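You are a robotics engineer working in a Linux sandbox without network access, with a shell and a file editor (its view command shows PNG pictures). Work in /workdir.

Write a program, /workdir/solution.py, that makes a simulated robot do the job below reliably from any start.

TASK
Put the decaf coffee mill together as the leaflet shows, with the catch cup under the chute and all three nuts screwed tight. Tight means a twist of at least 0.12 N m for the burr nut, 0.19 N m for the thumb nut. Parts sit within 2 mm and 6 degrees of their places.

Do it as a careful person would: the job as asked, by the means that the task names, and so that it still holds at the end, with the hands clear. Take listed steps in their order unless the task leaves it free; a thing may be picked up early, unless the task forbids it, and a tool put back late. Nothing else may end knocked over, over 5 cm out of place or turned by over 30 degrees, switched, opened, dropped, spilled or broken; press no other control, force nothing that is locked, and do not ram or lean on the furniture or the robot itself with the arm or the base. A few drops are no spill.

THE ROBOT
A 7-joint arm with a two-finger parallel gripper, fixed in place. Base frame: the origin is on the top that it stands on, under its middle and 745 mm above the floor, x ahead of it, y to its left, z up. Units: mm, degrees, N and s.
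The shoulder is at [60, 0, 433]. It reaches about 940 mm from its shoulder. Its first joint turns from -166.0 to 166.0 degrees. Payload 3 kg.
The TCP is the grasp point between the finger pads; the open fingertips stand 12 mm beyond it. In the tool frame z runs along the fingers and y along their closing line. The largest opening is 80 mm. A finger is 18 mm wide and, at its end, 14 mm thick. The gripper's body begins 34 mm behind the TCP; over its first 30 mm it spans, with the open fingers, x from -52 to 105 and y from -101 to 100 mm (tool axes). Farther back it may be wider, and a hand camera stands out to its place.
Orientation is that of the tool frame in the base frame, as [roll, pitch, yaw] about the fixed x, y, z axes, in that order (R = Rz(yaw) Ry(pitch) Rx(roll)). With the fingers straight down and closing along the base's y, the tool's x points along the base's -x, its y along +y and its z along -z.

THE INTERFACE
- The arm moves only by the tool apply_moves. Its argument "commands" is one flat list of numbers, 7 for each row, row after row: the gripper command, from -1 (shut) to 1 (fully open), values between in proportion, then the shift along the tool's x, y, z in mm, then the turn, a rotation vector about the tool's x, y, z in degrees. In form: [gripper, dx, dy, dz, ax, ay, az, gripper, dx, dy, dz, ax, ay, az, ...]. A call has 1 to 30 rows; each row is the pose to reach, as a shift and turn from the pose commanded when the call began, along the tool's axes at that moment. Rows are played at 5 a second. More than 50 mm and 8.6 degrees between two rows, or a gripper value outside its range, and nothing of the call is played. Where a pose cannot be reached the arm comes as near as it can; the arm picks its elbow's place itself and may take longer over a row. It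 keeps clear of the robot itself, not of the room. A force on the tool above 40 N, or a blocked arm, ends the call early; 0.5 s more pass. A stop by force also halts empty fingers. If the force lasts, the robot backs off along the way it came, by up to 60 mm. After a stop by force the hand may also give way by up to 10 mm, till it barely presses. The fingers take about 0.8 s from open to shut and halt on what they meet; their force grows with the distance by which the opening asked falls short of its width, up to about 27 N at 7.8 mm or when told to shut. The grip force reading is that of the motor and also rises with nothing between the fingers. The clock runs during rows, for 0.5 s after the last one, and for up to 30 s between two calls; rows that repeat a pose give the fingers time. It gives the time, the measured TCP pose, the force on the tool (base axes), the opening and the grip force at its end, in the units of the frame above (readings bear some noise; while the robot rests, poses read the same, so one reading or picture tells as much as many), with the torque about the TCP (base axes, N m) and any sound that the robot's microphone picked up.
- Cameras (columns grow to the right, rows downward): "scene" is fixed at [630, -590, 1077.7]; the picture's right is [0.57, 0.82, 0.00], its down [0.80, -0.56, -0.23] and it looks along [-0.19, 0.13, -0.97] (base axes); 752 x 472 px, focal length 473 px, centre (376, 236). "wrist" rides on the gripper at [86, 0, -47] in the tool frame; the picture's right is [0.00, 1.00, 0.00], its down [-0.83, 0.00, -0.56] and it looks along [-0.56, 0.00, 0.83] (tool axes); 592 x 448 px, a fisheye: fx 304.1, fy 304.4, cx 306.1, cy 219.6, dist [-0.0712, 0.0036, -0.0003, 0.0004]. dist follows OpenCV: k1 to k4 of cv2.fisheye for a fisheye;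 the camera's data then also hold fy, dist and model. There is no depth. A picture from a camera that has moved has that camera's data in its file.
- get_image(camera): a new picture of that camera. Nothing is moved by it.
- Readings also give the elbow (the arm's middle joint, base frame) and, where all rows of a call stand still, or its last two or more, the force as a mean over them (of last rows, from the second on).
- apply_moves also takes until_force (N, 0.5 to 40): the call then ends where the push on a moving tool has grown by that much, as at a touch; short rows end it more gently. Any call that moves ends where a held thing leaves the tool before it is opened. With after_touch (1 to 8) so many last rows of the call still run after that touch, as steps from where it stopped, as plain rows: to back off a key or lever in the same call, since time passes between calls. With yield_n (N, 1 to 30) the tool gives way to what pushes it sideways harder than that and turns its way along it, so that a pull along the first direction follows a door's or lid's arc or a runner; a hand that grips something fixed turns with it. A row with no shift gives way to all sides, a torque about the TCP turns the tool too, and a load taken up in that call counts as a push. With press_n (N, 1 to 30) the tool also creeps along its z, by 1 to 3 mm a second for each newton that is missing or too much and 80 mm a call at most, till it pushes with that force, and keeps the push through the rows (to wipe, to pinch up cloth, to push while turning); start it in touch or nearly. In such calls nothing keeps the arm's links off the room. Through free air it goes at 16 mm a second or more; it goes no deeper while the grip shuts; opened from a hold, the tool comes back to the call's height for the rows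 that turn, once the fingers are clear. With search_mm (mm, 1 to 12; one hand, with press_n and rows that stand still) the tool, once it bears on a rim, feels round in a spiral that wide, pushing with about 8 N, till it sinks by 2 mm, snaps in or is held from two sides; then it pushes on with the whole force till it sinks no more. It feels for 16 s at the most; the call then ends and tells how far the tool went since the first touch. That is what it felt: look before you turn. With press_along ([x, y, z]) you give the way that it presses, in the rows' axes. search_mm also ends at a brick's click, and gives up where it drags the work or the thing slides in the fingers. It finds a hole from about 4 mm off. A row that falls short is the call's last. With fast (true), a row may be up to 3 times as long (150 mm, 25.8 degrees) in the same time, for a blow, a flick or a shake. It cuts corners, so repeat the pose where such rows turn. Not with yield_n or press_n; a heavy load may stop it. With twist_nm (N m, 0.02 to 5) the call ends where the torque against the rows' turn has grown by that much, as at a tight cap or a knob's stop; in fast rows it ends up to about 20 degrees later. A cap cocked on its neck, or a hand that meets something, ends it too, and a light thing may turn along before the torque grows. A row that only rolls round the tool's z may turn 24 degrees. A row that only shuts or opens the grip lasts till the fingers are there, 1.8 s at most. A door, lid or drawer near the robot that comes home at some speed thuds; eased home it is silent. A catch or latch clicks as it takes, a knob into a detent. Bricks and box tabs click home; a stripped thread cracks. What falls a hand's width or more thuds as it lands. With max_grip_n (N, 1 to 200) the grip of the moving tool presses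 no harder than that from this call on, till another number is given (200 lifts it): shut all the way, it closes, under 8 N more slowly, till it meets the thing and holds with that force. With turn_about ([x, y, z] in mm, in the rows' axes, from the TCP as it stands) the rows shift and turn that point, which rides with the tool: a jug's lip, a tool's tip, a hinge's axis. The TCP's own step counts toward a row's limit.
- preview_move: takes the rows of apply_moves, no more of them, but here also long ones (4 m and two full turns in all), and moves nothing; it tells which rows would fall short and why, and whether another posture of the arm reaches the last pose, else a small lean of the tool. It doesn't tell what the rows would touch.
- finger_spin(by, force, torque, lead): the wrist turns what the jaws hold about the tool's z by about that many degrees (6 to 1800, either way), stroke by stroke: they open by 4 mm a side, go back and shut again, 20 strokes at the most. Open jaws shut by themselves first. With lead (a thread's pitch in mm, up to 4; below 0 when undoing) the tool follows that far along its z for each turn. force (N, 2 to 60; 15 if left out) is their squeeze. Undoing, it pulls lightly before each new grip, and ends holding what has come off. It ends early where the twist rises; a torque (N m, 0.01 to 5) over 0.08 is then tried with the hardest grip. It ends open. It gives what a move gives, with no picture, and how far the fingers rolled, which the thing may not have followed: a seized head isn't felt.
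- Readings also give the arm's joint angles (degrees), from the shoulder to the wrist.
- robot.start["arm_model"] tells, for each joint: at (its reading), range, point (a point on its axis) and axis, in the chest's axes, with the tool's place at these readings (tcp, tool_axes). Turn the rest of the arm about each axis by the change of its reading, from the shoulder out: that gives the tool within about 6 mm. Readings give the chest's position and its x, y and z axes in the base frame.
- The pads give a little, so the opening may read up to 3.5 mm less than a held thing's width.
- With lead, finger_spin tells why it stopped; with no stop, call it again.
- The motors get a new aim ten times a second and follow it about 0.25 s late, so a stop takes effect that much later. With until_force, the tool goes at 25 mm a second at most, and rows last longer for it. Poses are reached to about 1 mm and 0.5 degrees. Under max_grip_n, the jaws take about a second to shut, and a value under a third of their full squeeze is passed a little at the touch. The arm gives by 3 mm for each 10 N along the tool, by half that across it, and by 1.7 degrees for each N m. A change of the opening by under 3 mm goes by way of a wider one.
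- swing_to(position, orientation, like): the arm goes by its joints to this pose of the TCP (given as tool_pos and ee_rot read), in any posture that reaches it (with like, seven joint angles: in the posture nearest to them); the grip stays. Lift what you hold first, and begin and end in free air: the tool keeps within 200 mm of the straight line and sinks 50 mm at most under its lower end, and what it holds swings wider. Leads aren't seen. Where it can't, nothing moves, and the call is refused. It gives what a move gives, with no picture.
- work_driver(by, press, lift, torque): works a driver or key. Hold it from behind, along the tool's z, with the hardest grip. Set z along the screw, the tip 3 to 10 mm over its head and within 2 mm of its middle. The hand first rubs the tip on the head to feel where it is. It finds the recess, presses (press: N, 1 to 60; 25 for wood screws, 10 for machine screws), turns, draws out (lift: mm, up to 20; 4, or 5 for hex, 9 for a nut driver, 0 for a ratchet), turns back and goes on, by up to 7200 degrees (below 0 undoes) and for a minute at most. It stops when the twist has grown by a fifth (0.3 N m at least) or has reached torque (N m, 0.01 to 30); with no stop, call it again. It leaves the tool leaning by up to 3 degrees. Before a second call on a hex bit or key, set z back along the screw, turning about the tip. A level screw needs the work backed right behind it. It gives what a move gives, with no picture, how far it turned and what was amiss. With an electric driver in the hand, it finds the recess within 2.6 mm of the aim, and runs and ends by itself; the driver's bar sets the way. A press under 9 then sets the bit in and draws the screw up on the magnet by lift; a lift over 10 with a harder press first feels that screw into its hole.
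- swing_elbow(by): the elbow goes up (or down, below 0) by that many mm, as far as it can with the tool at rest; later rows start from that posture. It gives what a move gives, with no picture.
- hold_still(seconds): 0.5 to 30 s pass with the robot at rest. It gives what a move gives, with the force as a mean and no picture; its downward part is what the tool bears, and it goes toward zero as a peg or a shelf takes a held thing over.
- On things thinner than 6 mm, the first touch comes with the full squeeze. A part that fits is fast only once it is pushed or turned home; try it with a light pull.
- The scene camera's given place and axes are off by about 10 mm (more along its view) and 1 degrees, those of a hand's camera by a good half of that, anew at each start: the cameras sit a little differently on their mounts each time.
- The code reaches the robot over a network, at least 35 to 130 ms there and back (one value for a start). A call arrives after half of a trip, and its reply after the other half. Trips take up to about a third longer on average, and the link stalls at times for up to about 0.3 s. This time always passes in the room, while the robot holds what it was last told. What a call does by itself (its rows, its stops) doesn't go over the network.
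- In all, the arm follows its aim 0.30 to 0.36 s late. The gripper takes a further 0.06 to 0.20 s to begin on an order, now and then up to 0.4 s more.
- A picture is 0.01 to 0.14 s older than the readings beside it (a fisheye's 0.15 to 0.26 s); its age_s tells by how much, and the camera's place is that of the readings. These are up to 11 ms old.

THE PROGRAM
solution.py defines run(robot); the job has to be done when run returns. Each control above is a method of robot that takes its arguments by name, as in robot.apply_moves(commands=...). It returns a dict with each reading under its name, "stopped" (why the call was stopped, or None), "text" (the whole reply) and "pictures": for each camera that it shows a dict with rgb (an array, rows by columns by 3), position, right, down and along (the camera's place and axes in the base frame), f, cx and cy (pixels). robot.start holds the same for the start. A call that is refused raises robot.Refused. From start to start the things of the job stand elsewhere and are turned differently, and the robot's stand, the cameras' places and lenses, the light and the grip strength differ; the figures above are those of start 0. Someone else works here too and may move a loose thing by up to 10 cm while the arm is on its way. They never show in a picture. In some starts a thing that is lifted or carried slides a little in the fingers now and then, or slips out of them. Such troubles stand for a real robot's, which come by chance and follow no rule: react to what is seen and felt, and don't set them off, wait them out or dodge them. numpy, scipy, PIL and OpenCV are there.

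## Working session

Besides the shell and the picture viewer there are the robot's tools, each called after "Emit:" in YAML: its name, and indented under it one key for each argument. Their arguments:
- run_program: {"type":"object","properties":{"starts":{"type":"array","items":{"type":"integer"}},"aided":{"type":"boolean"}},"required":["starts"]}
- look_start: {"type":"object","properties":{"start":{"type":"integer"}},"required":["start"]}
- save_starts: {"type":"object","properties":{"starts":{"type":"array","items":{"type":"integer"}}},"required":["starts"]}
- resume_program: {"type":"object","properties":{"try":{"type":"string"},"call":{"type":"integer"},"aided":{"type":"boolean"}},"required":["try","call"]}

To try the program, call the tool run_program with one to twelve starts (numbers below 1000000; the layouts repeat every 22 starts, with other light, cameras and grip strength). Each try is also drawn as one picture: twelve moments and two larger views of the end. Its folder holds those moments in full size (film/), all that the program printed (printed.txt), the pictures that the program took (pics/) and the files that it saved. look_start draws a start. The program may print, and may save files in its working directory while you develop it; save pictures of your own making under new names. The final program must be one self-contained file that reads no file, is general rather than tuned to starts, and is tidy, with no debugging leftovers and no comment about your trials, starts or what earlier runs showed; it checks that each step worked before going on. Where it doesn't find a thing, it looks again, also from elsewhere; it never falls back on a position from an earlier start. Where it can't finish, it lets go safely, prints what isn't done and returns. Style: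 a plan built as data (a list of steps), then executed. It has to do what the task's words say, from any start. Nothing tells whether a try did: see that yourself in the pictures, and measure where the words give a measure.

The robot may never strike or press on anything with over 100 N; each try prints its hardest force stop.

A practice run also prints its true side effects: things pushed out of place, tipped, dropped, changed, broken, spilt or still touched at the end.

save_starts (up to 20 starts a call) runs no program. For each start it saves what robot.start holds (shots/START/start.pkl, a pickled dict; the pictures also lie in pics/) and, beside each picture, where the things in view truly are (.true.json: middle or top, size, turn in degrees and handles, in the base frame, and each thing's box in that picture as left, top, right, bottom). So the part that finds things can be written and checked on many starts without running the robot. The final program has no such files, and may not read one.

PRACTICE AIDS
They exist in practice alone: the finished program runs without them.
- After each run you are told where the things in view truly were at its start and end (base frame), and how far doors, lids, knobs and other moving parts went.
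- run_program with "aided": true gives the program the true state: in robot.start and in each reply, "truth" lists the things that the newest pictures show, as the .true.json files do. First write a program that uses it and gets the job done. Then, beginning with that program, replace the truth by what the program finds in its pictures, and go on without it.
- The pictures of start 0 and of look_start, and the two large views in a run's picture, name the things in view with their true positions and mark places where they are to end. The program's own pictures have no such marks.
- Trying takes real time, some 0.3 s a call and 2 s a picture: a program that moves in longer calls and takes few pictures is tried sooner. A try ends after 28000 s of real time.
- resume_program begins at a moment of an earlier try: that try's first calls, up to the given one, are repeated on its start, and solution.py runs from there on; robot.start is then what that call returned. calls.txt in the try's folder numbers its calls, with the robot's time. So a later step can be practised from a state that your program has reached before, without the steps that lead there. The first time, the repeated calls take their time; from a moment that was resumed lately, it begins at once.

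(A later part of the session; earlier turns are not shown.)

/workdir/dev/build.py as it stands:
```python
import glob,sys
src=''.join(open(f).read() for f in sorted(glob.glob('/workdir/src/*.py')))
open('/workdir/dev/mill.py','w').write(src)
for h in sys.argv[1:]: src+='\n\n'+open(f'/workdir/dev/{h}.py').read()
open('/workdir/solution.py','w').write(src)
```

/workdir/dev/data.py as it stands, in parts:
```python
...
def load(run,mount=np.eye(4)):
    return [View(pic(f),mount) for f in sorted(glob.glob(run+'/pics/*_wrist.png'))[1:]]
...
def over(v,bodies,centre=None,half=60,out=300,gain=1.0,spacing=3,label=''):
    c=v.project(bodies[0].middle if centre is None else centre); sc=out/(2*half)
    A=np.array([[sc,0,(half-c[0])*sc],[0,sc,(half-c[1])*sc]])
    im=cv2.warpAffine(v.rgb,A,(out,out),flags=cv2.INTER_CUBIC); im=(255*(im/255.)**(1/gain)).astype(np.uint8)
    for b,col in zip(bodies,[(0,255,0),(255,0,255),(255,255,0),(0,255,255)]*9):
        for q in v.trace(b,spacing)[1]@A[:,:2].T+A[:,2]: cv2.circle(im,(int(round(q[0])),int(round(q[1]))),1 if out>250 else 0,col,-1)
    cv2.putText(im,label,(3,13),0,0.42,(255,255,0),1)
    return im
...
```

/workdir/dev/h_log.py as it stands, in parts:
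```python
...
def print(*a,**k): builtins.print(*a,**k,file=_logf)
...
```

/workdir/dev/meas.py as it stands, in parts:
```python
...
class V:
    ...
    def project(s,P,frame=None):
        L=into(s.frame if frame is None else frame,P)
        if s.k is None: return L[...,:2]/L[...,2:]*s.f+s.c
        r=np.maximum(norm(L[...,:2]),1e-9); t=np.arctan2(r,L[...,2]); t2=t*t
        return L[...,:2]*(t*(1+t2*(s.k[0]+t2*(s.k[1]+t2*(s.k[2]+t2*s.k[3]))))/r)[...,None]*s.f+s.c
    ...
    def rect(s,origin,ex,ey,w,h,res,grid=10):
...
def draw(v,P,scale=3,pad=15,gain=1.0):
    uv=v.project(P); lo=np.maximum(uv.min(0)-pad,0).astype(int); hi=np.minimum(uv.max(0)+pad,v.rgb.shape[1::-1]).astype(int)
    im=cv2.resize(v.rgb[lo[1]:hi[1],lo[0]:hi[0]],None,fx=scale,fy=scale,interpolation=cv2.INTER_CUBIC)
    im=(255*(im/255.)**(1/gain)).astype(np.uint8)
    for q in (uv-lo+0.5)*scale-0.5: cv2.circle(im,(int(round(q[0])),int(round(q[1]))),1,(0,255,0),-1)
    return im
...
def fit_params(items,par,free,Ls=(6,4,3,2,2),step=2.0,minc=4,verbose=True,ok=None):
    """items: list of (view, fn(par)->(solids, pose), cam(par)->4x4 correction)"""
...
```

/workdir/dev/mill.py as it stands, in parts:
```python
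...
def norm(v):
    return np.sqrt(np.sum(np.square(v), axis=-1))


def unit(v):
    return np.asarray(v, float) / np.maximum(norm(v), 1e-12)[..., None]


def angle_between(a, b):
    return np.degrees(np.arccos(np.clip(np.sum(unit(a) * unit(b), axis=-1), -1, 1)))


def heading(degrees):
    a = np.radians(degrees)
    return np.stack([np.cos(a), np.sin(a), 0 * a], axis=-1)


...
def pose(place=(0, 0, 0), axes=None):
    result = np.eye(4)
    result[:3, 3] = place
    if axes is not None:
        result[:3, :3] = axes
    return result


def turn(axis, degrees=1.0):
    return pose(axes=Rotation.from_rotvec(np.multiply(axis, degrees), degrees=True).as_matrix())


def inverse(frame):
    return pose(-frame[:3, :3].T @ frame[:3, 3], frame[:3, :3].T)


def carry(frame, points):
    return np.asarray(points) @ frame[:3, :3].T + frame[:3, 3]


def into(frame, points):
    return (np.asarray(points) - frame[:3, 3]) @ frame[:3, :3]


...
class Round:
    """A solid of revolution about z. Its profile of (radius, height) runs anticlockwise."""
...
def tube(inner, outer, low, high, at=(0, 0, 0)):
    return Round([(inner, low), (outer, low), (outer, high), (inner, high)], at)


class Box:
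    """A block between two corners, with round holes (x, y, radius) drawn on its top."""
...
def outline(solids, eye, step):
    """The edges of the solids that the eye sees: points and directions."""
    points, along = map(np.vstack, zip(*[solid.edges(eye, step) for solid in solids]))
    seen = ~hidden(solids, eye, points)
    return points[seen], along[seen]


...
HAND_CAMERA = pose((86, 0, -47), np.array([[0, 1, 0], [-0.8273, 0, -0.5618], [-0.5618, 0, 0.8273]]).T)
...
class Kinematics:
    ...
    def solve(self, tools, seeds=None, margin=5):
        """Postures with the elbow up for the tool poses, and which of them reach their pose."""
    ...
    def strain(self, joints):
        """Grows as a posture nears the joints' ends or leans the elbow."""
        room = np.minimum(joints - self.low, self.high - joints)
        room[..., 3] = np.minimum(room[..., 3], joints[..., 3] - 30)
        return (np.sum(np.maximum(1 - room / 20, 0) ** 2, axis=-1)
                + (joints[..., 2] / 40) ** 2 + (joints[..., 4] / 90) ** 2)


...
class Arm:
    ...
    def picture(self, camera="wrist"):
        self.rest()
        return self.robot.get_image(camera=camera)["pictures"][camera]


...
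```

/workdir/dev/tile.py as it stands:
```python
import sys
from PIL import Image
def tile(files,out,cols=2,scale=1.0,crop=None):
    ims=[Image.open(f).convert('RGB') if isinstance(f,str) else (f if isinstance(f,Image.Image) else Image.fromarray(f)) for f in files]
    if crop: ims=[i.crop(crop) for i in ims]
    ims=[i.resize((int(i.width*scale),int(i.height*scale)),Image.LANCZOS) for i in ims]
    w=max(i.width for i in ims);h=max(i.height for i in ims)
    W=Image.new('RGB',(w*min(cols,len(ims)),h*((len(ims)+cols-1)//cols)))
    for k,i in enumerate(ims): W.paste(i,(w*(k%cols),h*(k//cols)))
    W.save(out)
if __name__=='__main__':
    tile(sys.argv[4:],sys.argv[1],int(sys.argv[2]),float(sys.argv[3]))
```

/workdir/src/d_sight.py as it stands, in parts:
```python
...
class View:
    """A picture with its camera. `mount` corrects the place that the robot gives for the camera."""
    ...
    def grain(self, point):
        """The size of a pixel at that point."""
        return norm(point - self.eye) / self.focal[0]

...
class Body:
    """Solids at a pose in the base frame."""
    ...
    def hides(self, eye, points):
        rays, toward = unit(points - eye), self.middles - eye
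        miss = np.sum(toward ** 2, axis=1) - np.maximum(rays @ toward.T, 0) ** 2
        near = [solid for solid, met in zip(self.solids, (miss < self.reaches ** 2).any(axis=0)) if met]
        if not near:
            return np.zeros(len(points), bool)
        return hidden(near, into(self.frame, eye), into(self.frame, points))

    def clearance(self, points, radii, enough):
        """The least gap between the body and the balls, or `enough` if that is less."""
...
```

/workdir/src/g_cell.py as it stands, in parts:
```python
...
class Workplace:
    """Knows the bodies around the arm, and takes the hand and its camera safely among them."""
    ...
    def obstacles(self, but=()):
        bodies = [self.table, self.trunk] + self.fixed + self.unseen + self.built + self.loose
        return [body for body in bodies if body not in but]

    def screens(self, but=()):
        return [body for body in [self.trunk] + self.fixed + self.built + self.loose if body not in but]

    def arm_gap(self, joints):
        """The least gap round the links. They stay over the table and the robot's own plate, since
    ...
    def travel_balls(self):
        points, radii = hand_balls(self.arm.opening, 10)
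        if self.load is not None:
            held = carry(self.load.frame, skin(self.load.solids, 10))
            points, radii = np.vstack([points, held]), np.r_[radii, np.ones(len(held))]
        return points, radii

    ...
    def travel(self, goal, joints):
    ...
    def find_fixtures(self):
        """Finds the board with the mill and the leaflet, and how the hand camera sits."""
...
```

View /workdir/v/a.png

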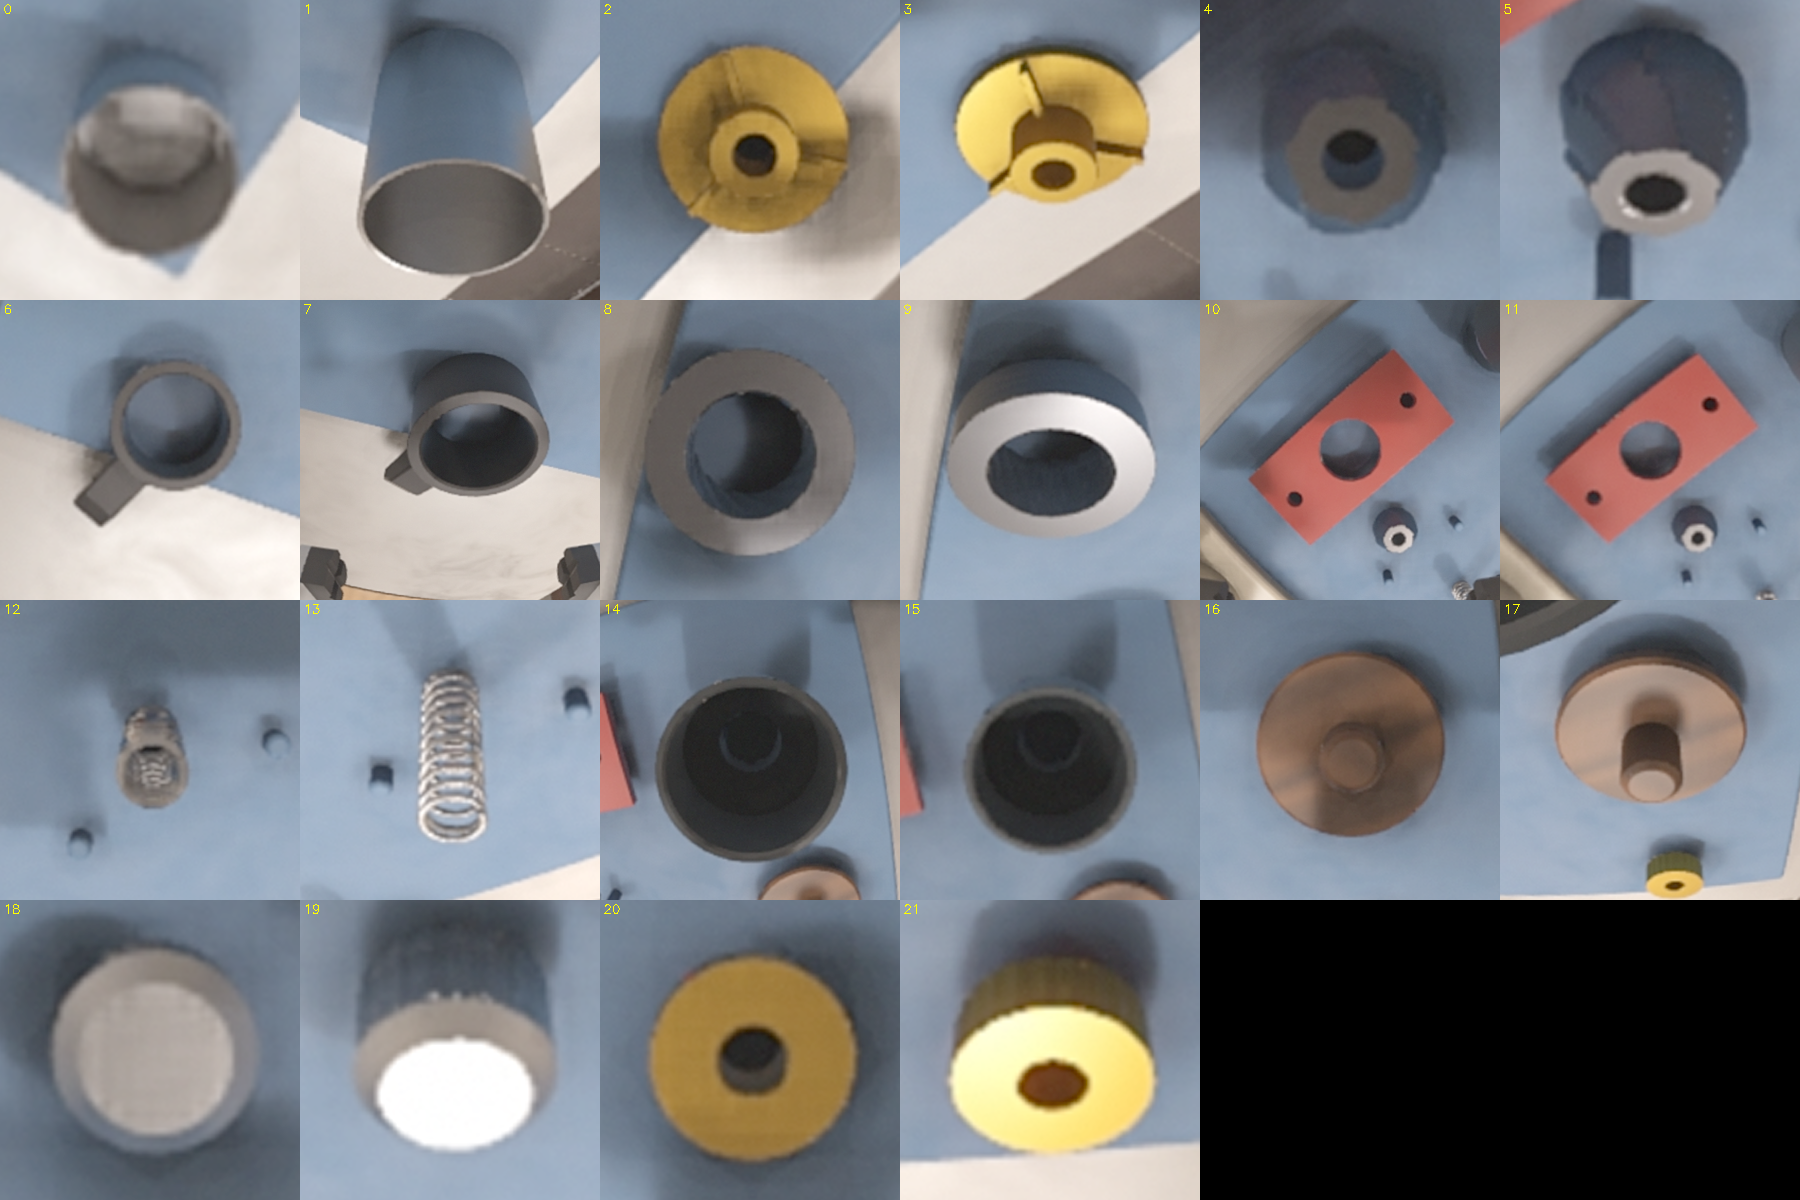

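```bash
cd /workdir; cat > dev/h_low.py <<'E'
def low_look(W,target,distance,slant,earlier,but):
    options=list(itertools.product((1,1.2,1.5),(slant,slant-8),range(0,360,15),(-20,0,20)))
    far,lean,side,roll=np.array(options,float).T
    back=np.sin(np.radians(lean))[:,None]*heading(side)+np.cos(np.radians(lean))[:,None]*Z
    right=unit(np.cross(heading(side+roll)-Z,back))
    cams=np.tile(np.eye(4),(len(far),1,1))
    cams[:,:3]=np.stack([right,np.cross(right,back),-back,target+distance*far[:,None]*back],2)
    tools=cams@inverse(HAND_CAMERA)
    joints,ok=W.kinematics.solve(tools)
    cost=4*(far-1)+np.abs(lean-slant)/6+W.kinematics.strain(joints)+norm(joints-W.arm.joints)/200+np.abs(roll)/40
    for v in earlier: cost+=4*np.maximum(1-angle_between(back,v.eye-target)/70,0)
    balls=W.travel_balls(); n=0
    for k in sorted(np.flatnonzero(ok),key=cost.__getitem__):
        if any(b.hides(cams[k,:3,3],target[None])[0] for b in W.screens(but)) or clearance(W.obstacles(),tools[k],*balls,30)<9 or W.arm_gap(joints[k])<10: continue
        try:
            W.travel(tools[k],joints[k]); p=W.arm.picture(); v=View(p,W.mount); v.p=p; return v
        except Trouble:
            n+=1
            if n>4: return None
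def run(robot):
    W=Workplace(robot); W.find_fixtures()
    T={}
    for f in ('scene','wrist'):
        for t in json.load(open(f'/workdir/shots/11/pics/000_{f}.true.json'))['things']: T[(t['name'],tuple(t['centre']))]=t
    T=[t for t in T.values() if t['name'] not in('mill base','coffee mill leaflet')]
    W.unseen=[]
    W.loose=[Body([Box(-np.array(t['size'])/2,np.array(t['size'])/2)],pose(t['centre'])@turn(Z,t['yaw'])) for t in T]
    out=[]
    for t,b in zip(T,W.loose):
        vs=[]
        for sl in (80,75,45,45):
            v=low_look(W,np.array(t['centre'],float),60+max(t['size'])*0.7,sl,vs,[b])
            if v: vs.append(v); out.append((t,v.p))
        say(t['name'],len(vs))
    vs=[]
    for tg in ((42,0,80),(42,0,80),(0,-40,125),(0,-72,24),(165,10,20),(125,-110,20),(-125,-70,20)):
        v=low_look(W,carry(W.mill,tg),120,65,vs[-1:],W.fixed)
        if v: vs.append(v); out.append((dict(name='mill',centre=carry(W.mill,tg),size=[100]),v.p))
    pickle.dump((W.mill,W.mount,out),open('low.pkl','wb'))
E
python3 dev/build.py h_log h_low; ls shots/11/pics
```

```text
000_scene.json
000_scene.png
000_scene.true.json
000_wrist.json
000_wrist.png
000_wrist.true.json
```

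Emit:
run_program:
  starts: [11]

```text
start 11: the program ran to its end; ended at 537 s after 260 calls; force stops 0; side effects: none; picture: runs/010_start11/film.png
truly, at the start (base frame, mm): catch cup middle [784.0, -181.0, 43.0], turned 166.0 degrees; sweeper wheel middle [680.0, -32.0, 20.0], turned -46.0 degrees; cone burr middle [368.0, 51.0, 22.0], turned -160.0 degrees; burr chamber middle [689.0, -319.0, 28.0], turned 21.0 degrees; ring burr middle [540.0, -265.0, 23.0], turned 179.0 degrees; bridge plate middle [315.0, 18.0, 28.0], turned 135.0 degrees; spring middle [417.0, 109.0, 35.0], turned 137.0 degrees; spring middle [547.0, 109.0, 35.0], turned 70.0 degrees; hopper middle [237.0, 110.0, 52.0], turned 135.0 degrees; hopper lid middle [303.0, 189.0, 28.0], turned 152.0 degrees; burr nut middle [588.0, -155.0, 20.0], turned -64.0 degrees; thumb nut middle [364.0, 250.0, 19.0], turned -8.0 degrees; thumb nut middle [237.0, 236.0, 7.0], turned -40.0 degrees; coffee mill leaflet middle [345.0, -364.0, 133.0], turned 137.0 degrees; mill base middle [460.0, -70.0, 100.0], turned 135.0 degrees
truly, at the end (base frame, mm): catch cup middle [784.0, -181.0, 43.0], turned 166.0 degrees; sweeper wheel middle [680.0, -32.0, 20.0], turned -46.0 degrees; cone burr middle [368.0, 51.0, 22.0], turned -160.0 degrees; burr chamber middle [689.0, -319.0, 28.0], turned 21.0 degrees; ring burr middle [540.0, -265.0, 23.0], turned 179.0 degrees; bridge plate middle [315.0, 18.0, 28.0], turned 135.0 degrees; spring middle [417.0, 109.0, 35.0], turned 137.0 degrees; spring middle [547.0, 109.0, 35.0], turned 70.0 degrees; hopper middle [237.0, 110.0, 52.0], turned 135.0 degrees; hopper lid middle [303.0, 189.0, 28.0], turned 152.0 degrees; burr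 nut middle [588.0, -155.0, 20.0], turned -64.0 degrees; thumb nut middle [364.0, 250.0, 19.0], turned -8.0 degrees; thumb nut middle [283.0, 294.0, 7.0], turned -40.0 degrees; mill base middle [460.0, -70.0, 100.0], turned 135.0 degrees; blue parts board middle [488.0, -42.0, 14.0], turned 135.0 degrees; coffee mill leaflet middle [345.0, -364.0, 133.0], turned 137.0 degrees
catch cup 4
sweeper wheel 4
cone burr 4
burr chamber 4
ring burr 4
bridge plate 4
spring 4
spring 4
hopper 4
hopper lid 4
burr nut 4
thumb nut 4
thumb nut 4
```

```bash
cd /workdir; cat > dev/p1.py <<'E'
from data import *
M,mount,S=pickle.load(open('/workdir/runs/010_start11/low.pkl','rb'))
ims=[]
for i in eval(sys.argv[1]):
    t,p=S[i]; v=View(p,mount); C=np.array(t['centre'],float)
    im=over(v,[],C,half=0.7*max(t['size'])/v.grain(C),out=330,gain=1.7)[::-1,::-1].copy(); cv2.putText(im,str(i),(3,13),0,0.5,(255,255,0),1)
    ims.append(im)
tile(ims,'/workdir/v/a.png',5)
E
cd dev; python3 p1.py "[0,4,5,8,12,13,14,16,17,20,24,32,33,36,37,40,44,52,54,57]"
```

```text
(no output)
```

View /workdir/v/a.png

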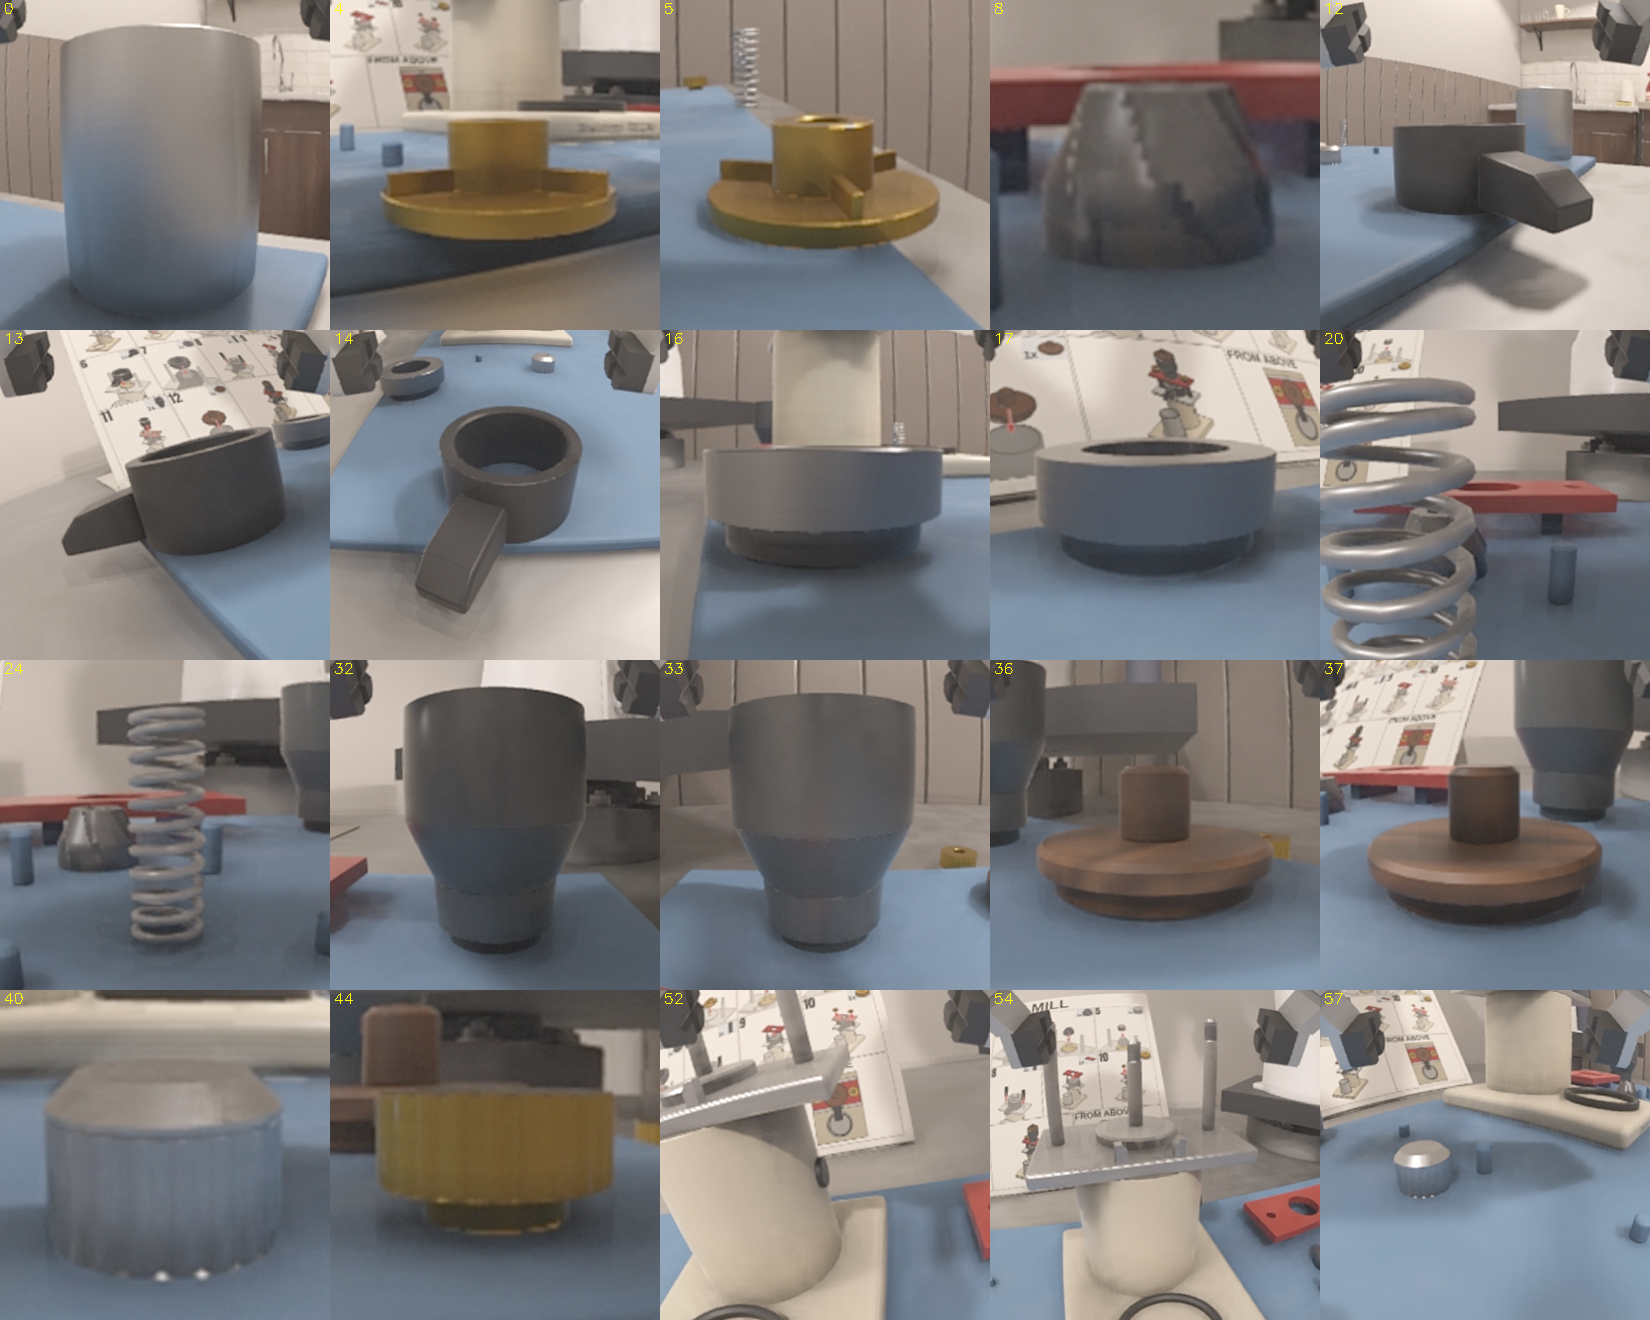

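```bash
cd /workdir; cat > dev/p2.py <<'E'
from meas import *
M,mount,S=pickle.load(open('/workdir/runs/010_start11/low.pkl','rb'))
class P(dict):
    __getattr__=dict.__getitem__
defs={
0:(dict(r=26,h=62,ri=24.5,rb=26),lambda p:[Round([(0,0),(p.rb,0),(p.r,p.h),(p.ri,p.h),(p.ri,2),(0,2)])]),
4:(dict(r=21,a=4,rh=9,h=16,ri=4.5),lambda p:[Round([(p.ri,0),(p.r,0),(p.r,p.a),(p.rh,p.a),(p.rh,p.h),(p.ri,p.h)])]),
8:(dict(r=15,a=6,r2=14.8,rt=9.5,h=20,ri=4.5),lambda p:[Round([(p.ri,0),(p.r,0),(p.r2,p.a),(p.rt,p.h),(p.ri,p.h)])]),
12:(dict(r=29,h=32,ri=23.5),lambda p:[Round([(p.ri,0),(p.r,0),(p.r,p.h),(p.ri,p.h)])]),
16:(dict(r=27,h=22,ri=17,rs=23,a=7),lambda p:[Round([(p.ri,0),(p.rs,0),(p.rs,p.a),(p.r,p.a),(p.r,p.h),(p.ri,p.h)])]),
32:(dict(r=30,h=79,ri=28,rs=17,a=6,rn=20,b=20,c=40),lambda p:[Round([(14,0),(p.rs,0),(p.rs,p.a),(p.rn,p.a),(p.rn,p.b),(p.r,p.c),(p.r,p.h),(p.ri,p.h),(p.ri,p.c),(14,p.b)])]),
36:(dict(r=30,h=31,rs=27,a=6,b=11,c=13,r2=28,rk=8,d=29,rt=6),lambda p:[Round([(0,0),(p.rs,0),(p.rs,p.a),(p.r,p.a),(p.r,p.b),(p.r2,p.c),(p.rk,p.c),(p.rk,p.d),(p.rt,p.h),(0,p.h)])]),
40:(dict(r=11,h=16,a=12,rt=8),lambda p:[Round([(0,0),(p.r,0),(p.r,p.a),(p.rt,p.h),(0,p.h)])]),
44:(dict(r=13,h=14,ri=4.3,rs=8,a=4),lambda p:[Round([(p.ri,0),(p.rs,0),(p.rs,p.a),(p.r,p.a),(p.r,p.h),(p.ri,p.h)])]),
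20:(dict(l=58,w=28,h=8,z=0,ri=17.8,rh=4.65,d=44,yaw=135),lambda p:[Box((-p.l,-p.w,p.z),(p.l,p.w,p.h),turn(Z,p.yaw),holes=[(0,0,p.ri),(p.d,0,p.rh),(-p.d,0,p.rh)])]),
}
ims=[]
for i,(par,fn) in defs.items():
    t=S[i][0]; vs=[V(p) for _,p in S[i:i+4]]
    par=dict(par,x=t['centre'][0],y=t['centre'][1]); z0=24 if i==20 else 12
    f=lambda p:(fn(P(p)),pose((p['x'],p['y'],z0)))
    par=fit_params([(v,f,lambda p:mount) for v in vs],par,list(par),Ls=(5,4,3,2,2),step=0.7,minc=2,verbose=False)
    print(t['name'],' '.join(f'{k}={v:.2f}' for k,v in par.items()))
    for v in vs[1:3]:
        sol,T=f(par); Q=carry(T,outline(sol,into(T,v.frame[:3,3]),2.5)[0]); w=np.ptp(v.project(Q),axis=0).max()+30
        ims.append(draw(v,Q,320/w,gain=1.7)[::-1,::-1])
tile(ims,'/workdir/v/a.png',5)
E
cd dev; python3 p2.py
```

```text
catch cup r=26.14 h=62.09 ri=24.60 rb=26.18 x=783.40 y=-180.33
sweeper wheel r=21.07 a=3.44 rh=9.04 h=15.58 ri=4.61 x=679.30 y=-31.20
cone burr r=14.82 a=6.59 r2=14.89 rt=9.36 h=19.98 ri=4.39 x=367.57 y=51.45
burr chamber r=29.59 h=31.68 ri=24.19 x=689.29 y=-318.51
ring burr r=27.04 h=21.78 ri=16.74 rs=22.30 a=7.96 x=539.33 y=-264.40
hopper r=29.95 h=78.76 ri=27.44 rs=16.91 a=6.50 rn=20.80 b=22.11 c=42.56 x=236.66 y=109.89
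hopper lid r=30.08 h=30.98 rs=25.80 a=7.10 b=11.06 c=12.83 r2=28.58 rk=8.76 d=29.12 rt=6.80 x=302.96 y=189.22
burr nut r=11.04 h=15.84 a=12.76 rt=8.06 x=587.34 y=-154.47
thumb nut r=12.84 h=13.97 ri=4.59 rs=7.53 a=3.88 x=363.71 y=250.22
bridge plate l=58.14 w=27.96 h=7.64 z=-0.01 ri=17.97 rh=4.80 d=44.19 yaw=135.05 x=314.51 y=18.02
```

View /workdir/v/a.png

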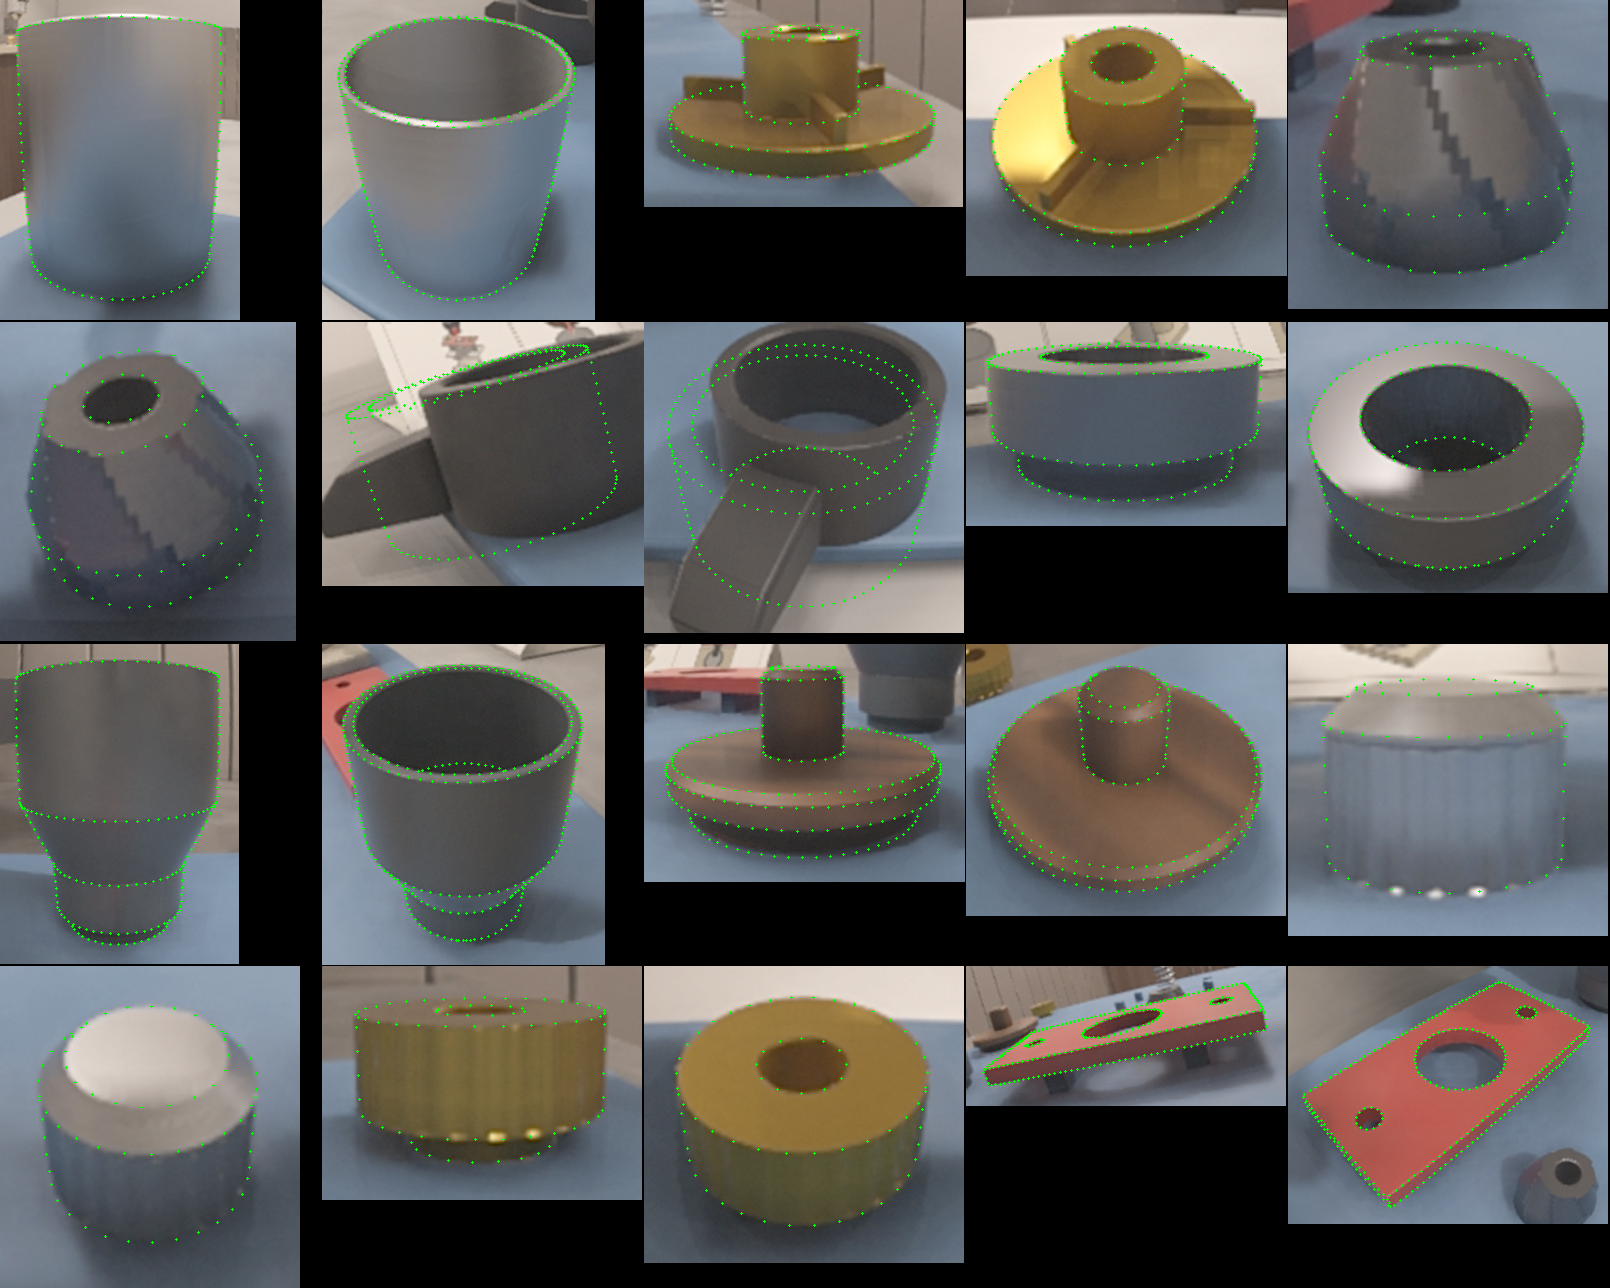

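```bash
cd /workdir; cat > dev/p3.py <<'E'
from meas import *
M,mount,S=pickle.load(open('/workdir/runs/010_start11/low.pkl','rb'))
class P(dict):
    __getattr__=dict.__getitem__
t=S[12][0]; vs=[V(p) for _,p in S[12:16]]
c=np.array(t['centre'])+17.5*heading(t['yaw']+90)
f=lambda p:([tube(p['ri'],p['r'],0,p['h'])],pose((p['x'],p['y'],12)))
par=dict(r=29,h=32,ri=23.5,x=c[0],y=c[1])
par=fit_params([(v,f,lambda p:mount) for v in vs],par,list(par),Ls=(5,4,3,2,2),step=0.7,minc=2,verbose=False); print(par)
F=pose((par['x'],par['y'],12))@turn(Z,t['yaw'])
ims=[]
for v in vs[:2]:
    sx=np.sign(into(F,v.frame[:3,3])[0])
    ims.append(v.rect(carry(F,(10*sx,-40,10)),F[:3,1],Z,70,60,0.16,5))
ims.append(vs[2].rect(carry(F,(0,-40,22)),F[:3,0],F[:3,1],70,60,0.16,5))
for i in (24,29):
    v=V(S[i][1]); v.frame=v.given@mount; c=np.array(S[i][0]['centre'],float)+(-.4,.3,0); c[2]=37
    ims.append(v.rect(c,unit(np.cross(Z,v.frame[:3,3]-c)),Z,40,60,0.13,5))
for i,pt in ((56,(165,-10,20)),(21,(165,10,20)),(57,(125,-75,20)),(58,(-125,-70,20)),(53,(42,0,70))):
    v=V(S[i][1]); v.frame=v.given@mount; print(i,into(M,v.frame[:3,3]))
    ims.append(cv2.resize(v.rgb[::-1,::-1][100:380,130:450],None,fx=1.4,fy=1.4))
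tile([(255*(i/255)**0.6).astype(np.uint8) for i in ims],'/workdir/v/a.png',4)
E
cd dev; python3 p3.py
```

```text
{'r': np.float64(29.024766625863556), 'h': np.float64(31.764700167177008), 'ri': np.float64(24.21302289488355), 'x': np.float64(682.0574279124965), 'y': np.float64(-302.4720101706383)}
56 [ 153.47723764 -215.3361094    66.10550008]
21 [123.18706632 167.11468612  67.12272479]
57 [-200.83811533 -147.47162404   65.7234964 ]Traceback (most recent call last):
  File "/workdir/dev/p3.py", line 20, in <module>
    v=V(S[i][1]); v.frame=v.given@mount; print(i,into(M,v.frame[:3,3]))
        ~^^^
IndexError: list index out of range
```

View /workdir/v/a.png

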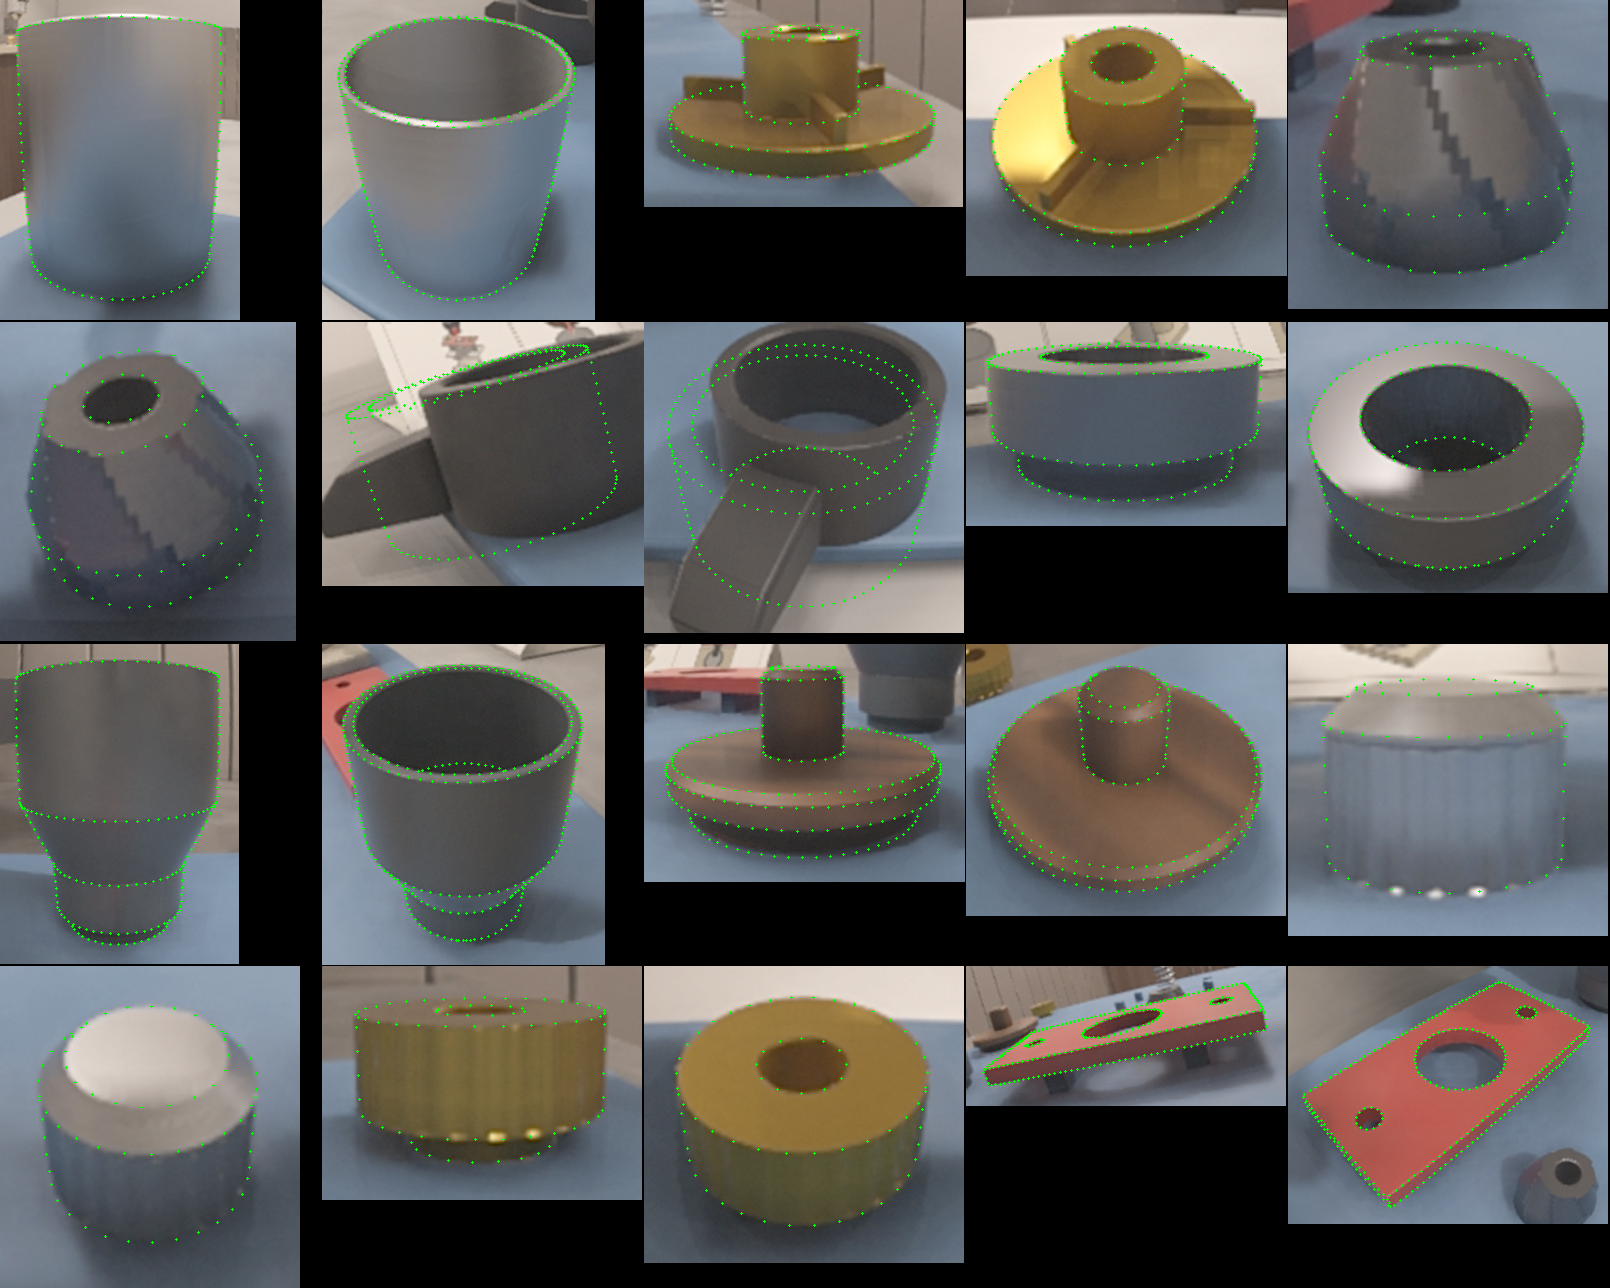

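```bash
cd /workdir/dev; sed -i 's/(58,(-125,-70,20)),/(55,0),/' p3.py; python3 p3.py && echo ok
```

```text
{'r': np.float64(29.024766625863556), 'h': np.float64(31.764700167177008), 'ri': np.float64(24.21302289488355), 'x': np.float64(682.0574279124965), 'y': np.float64(-302.4720101706383)}
56 [ 153.47723764 -215.3361094    66.10550008]
21 [123.18706632 167.11468612  67.12272479]
57 [-200.83811533 -147.47162404   65.7234964 ]
55 [ -27.69315737 -176.6483656    69.62635666]
53 [ 41.6200283  129.90415959 135.82520842]
ok
```

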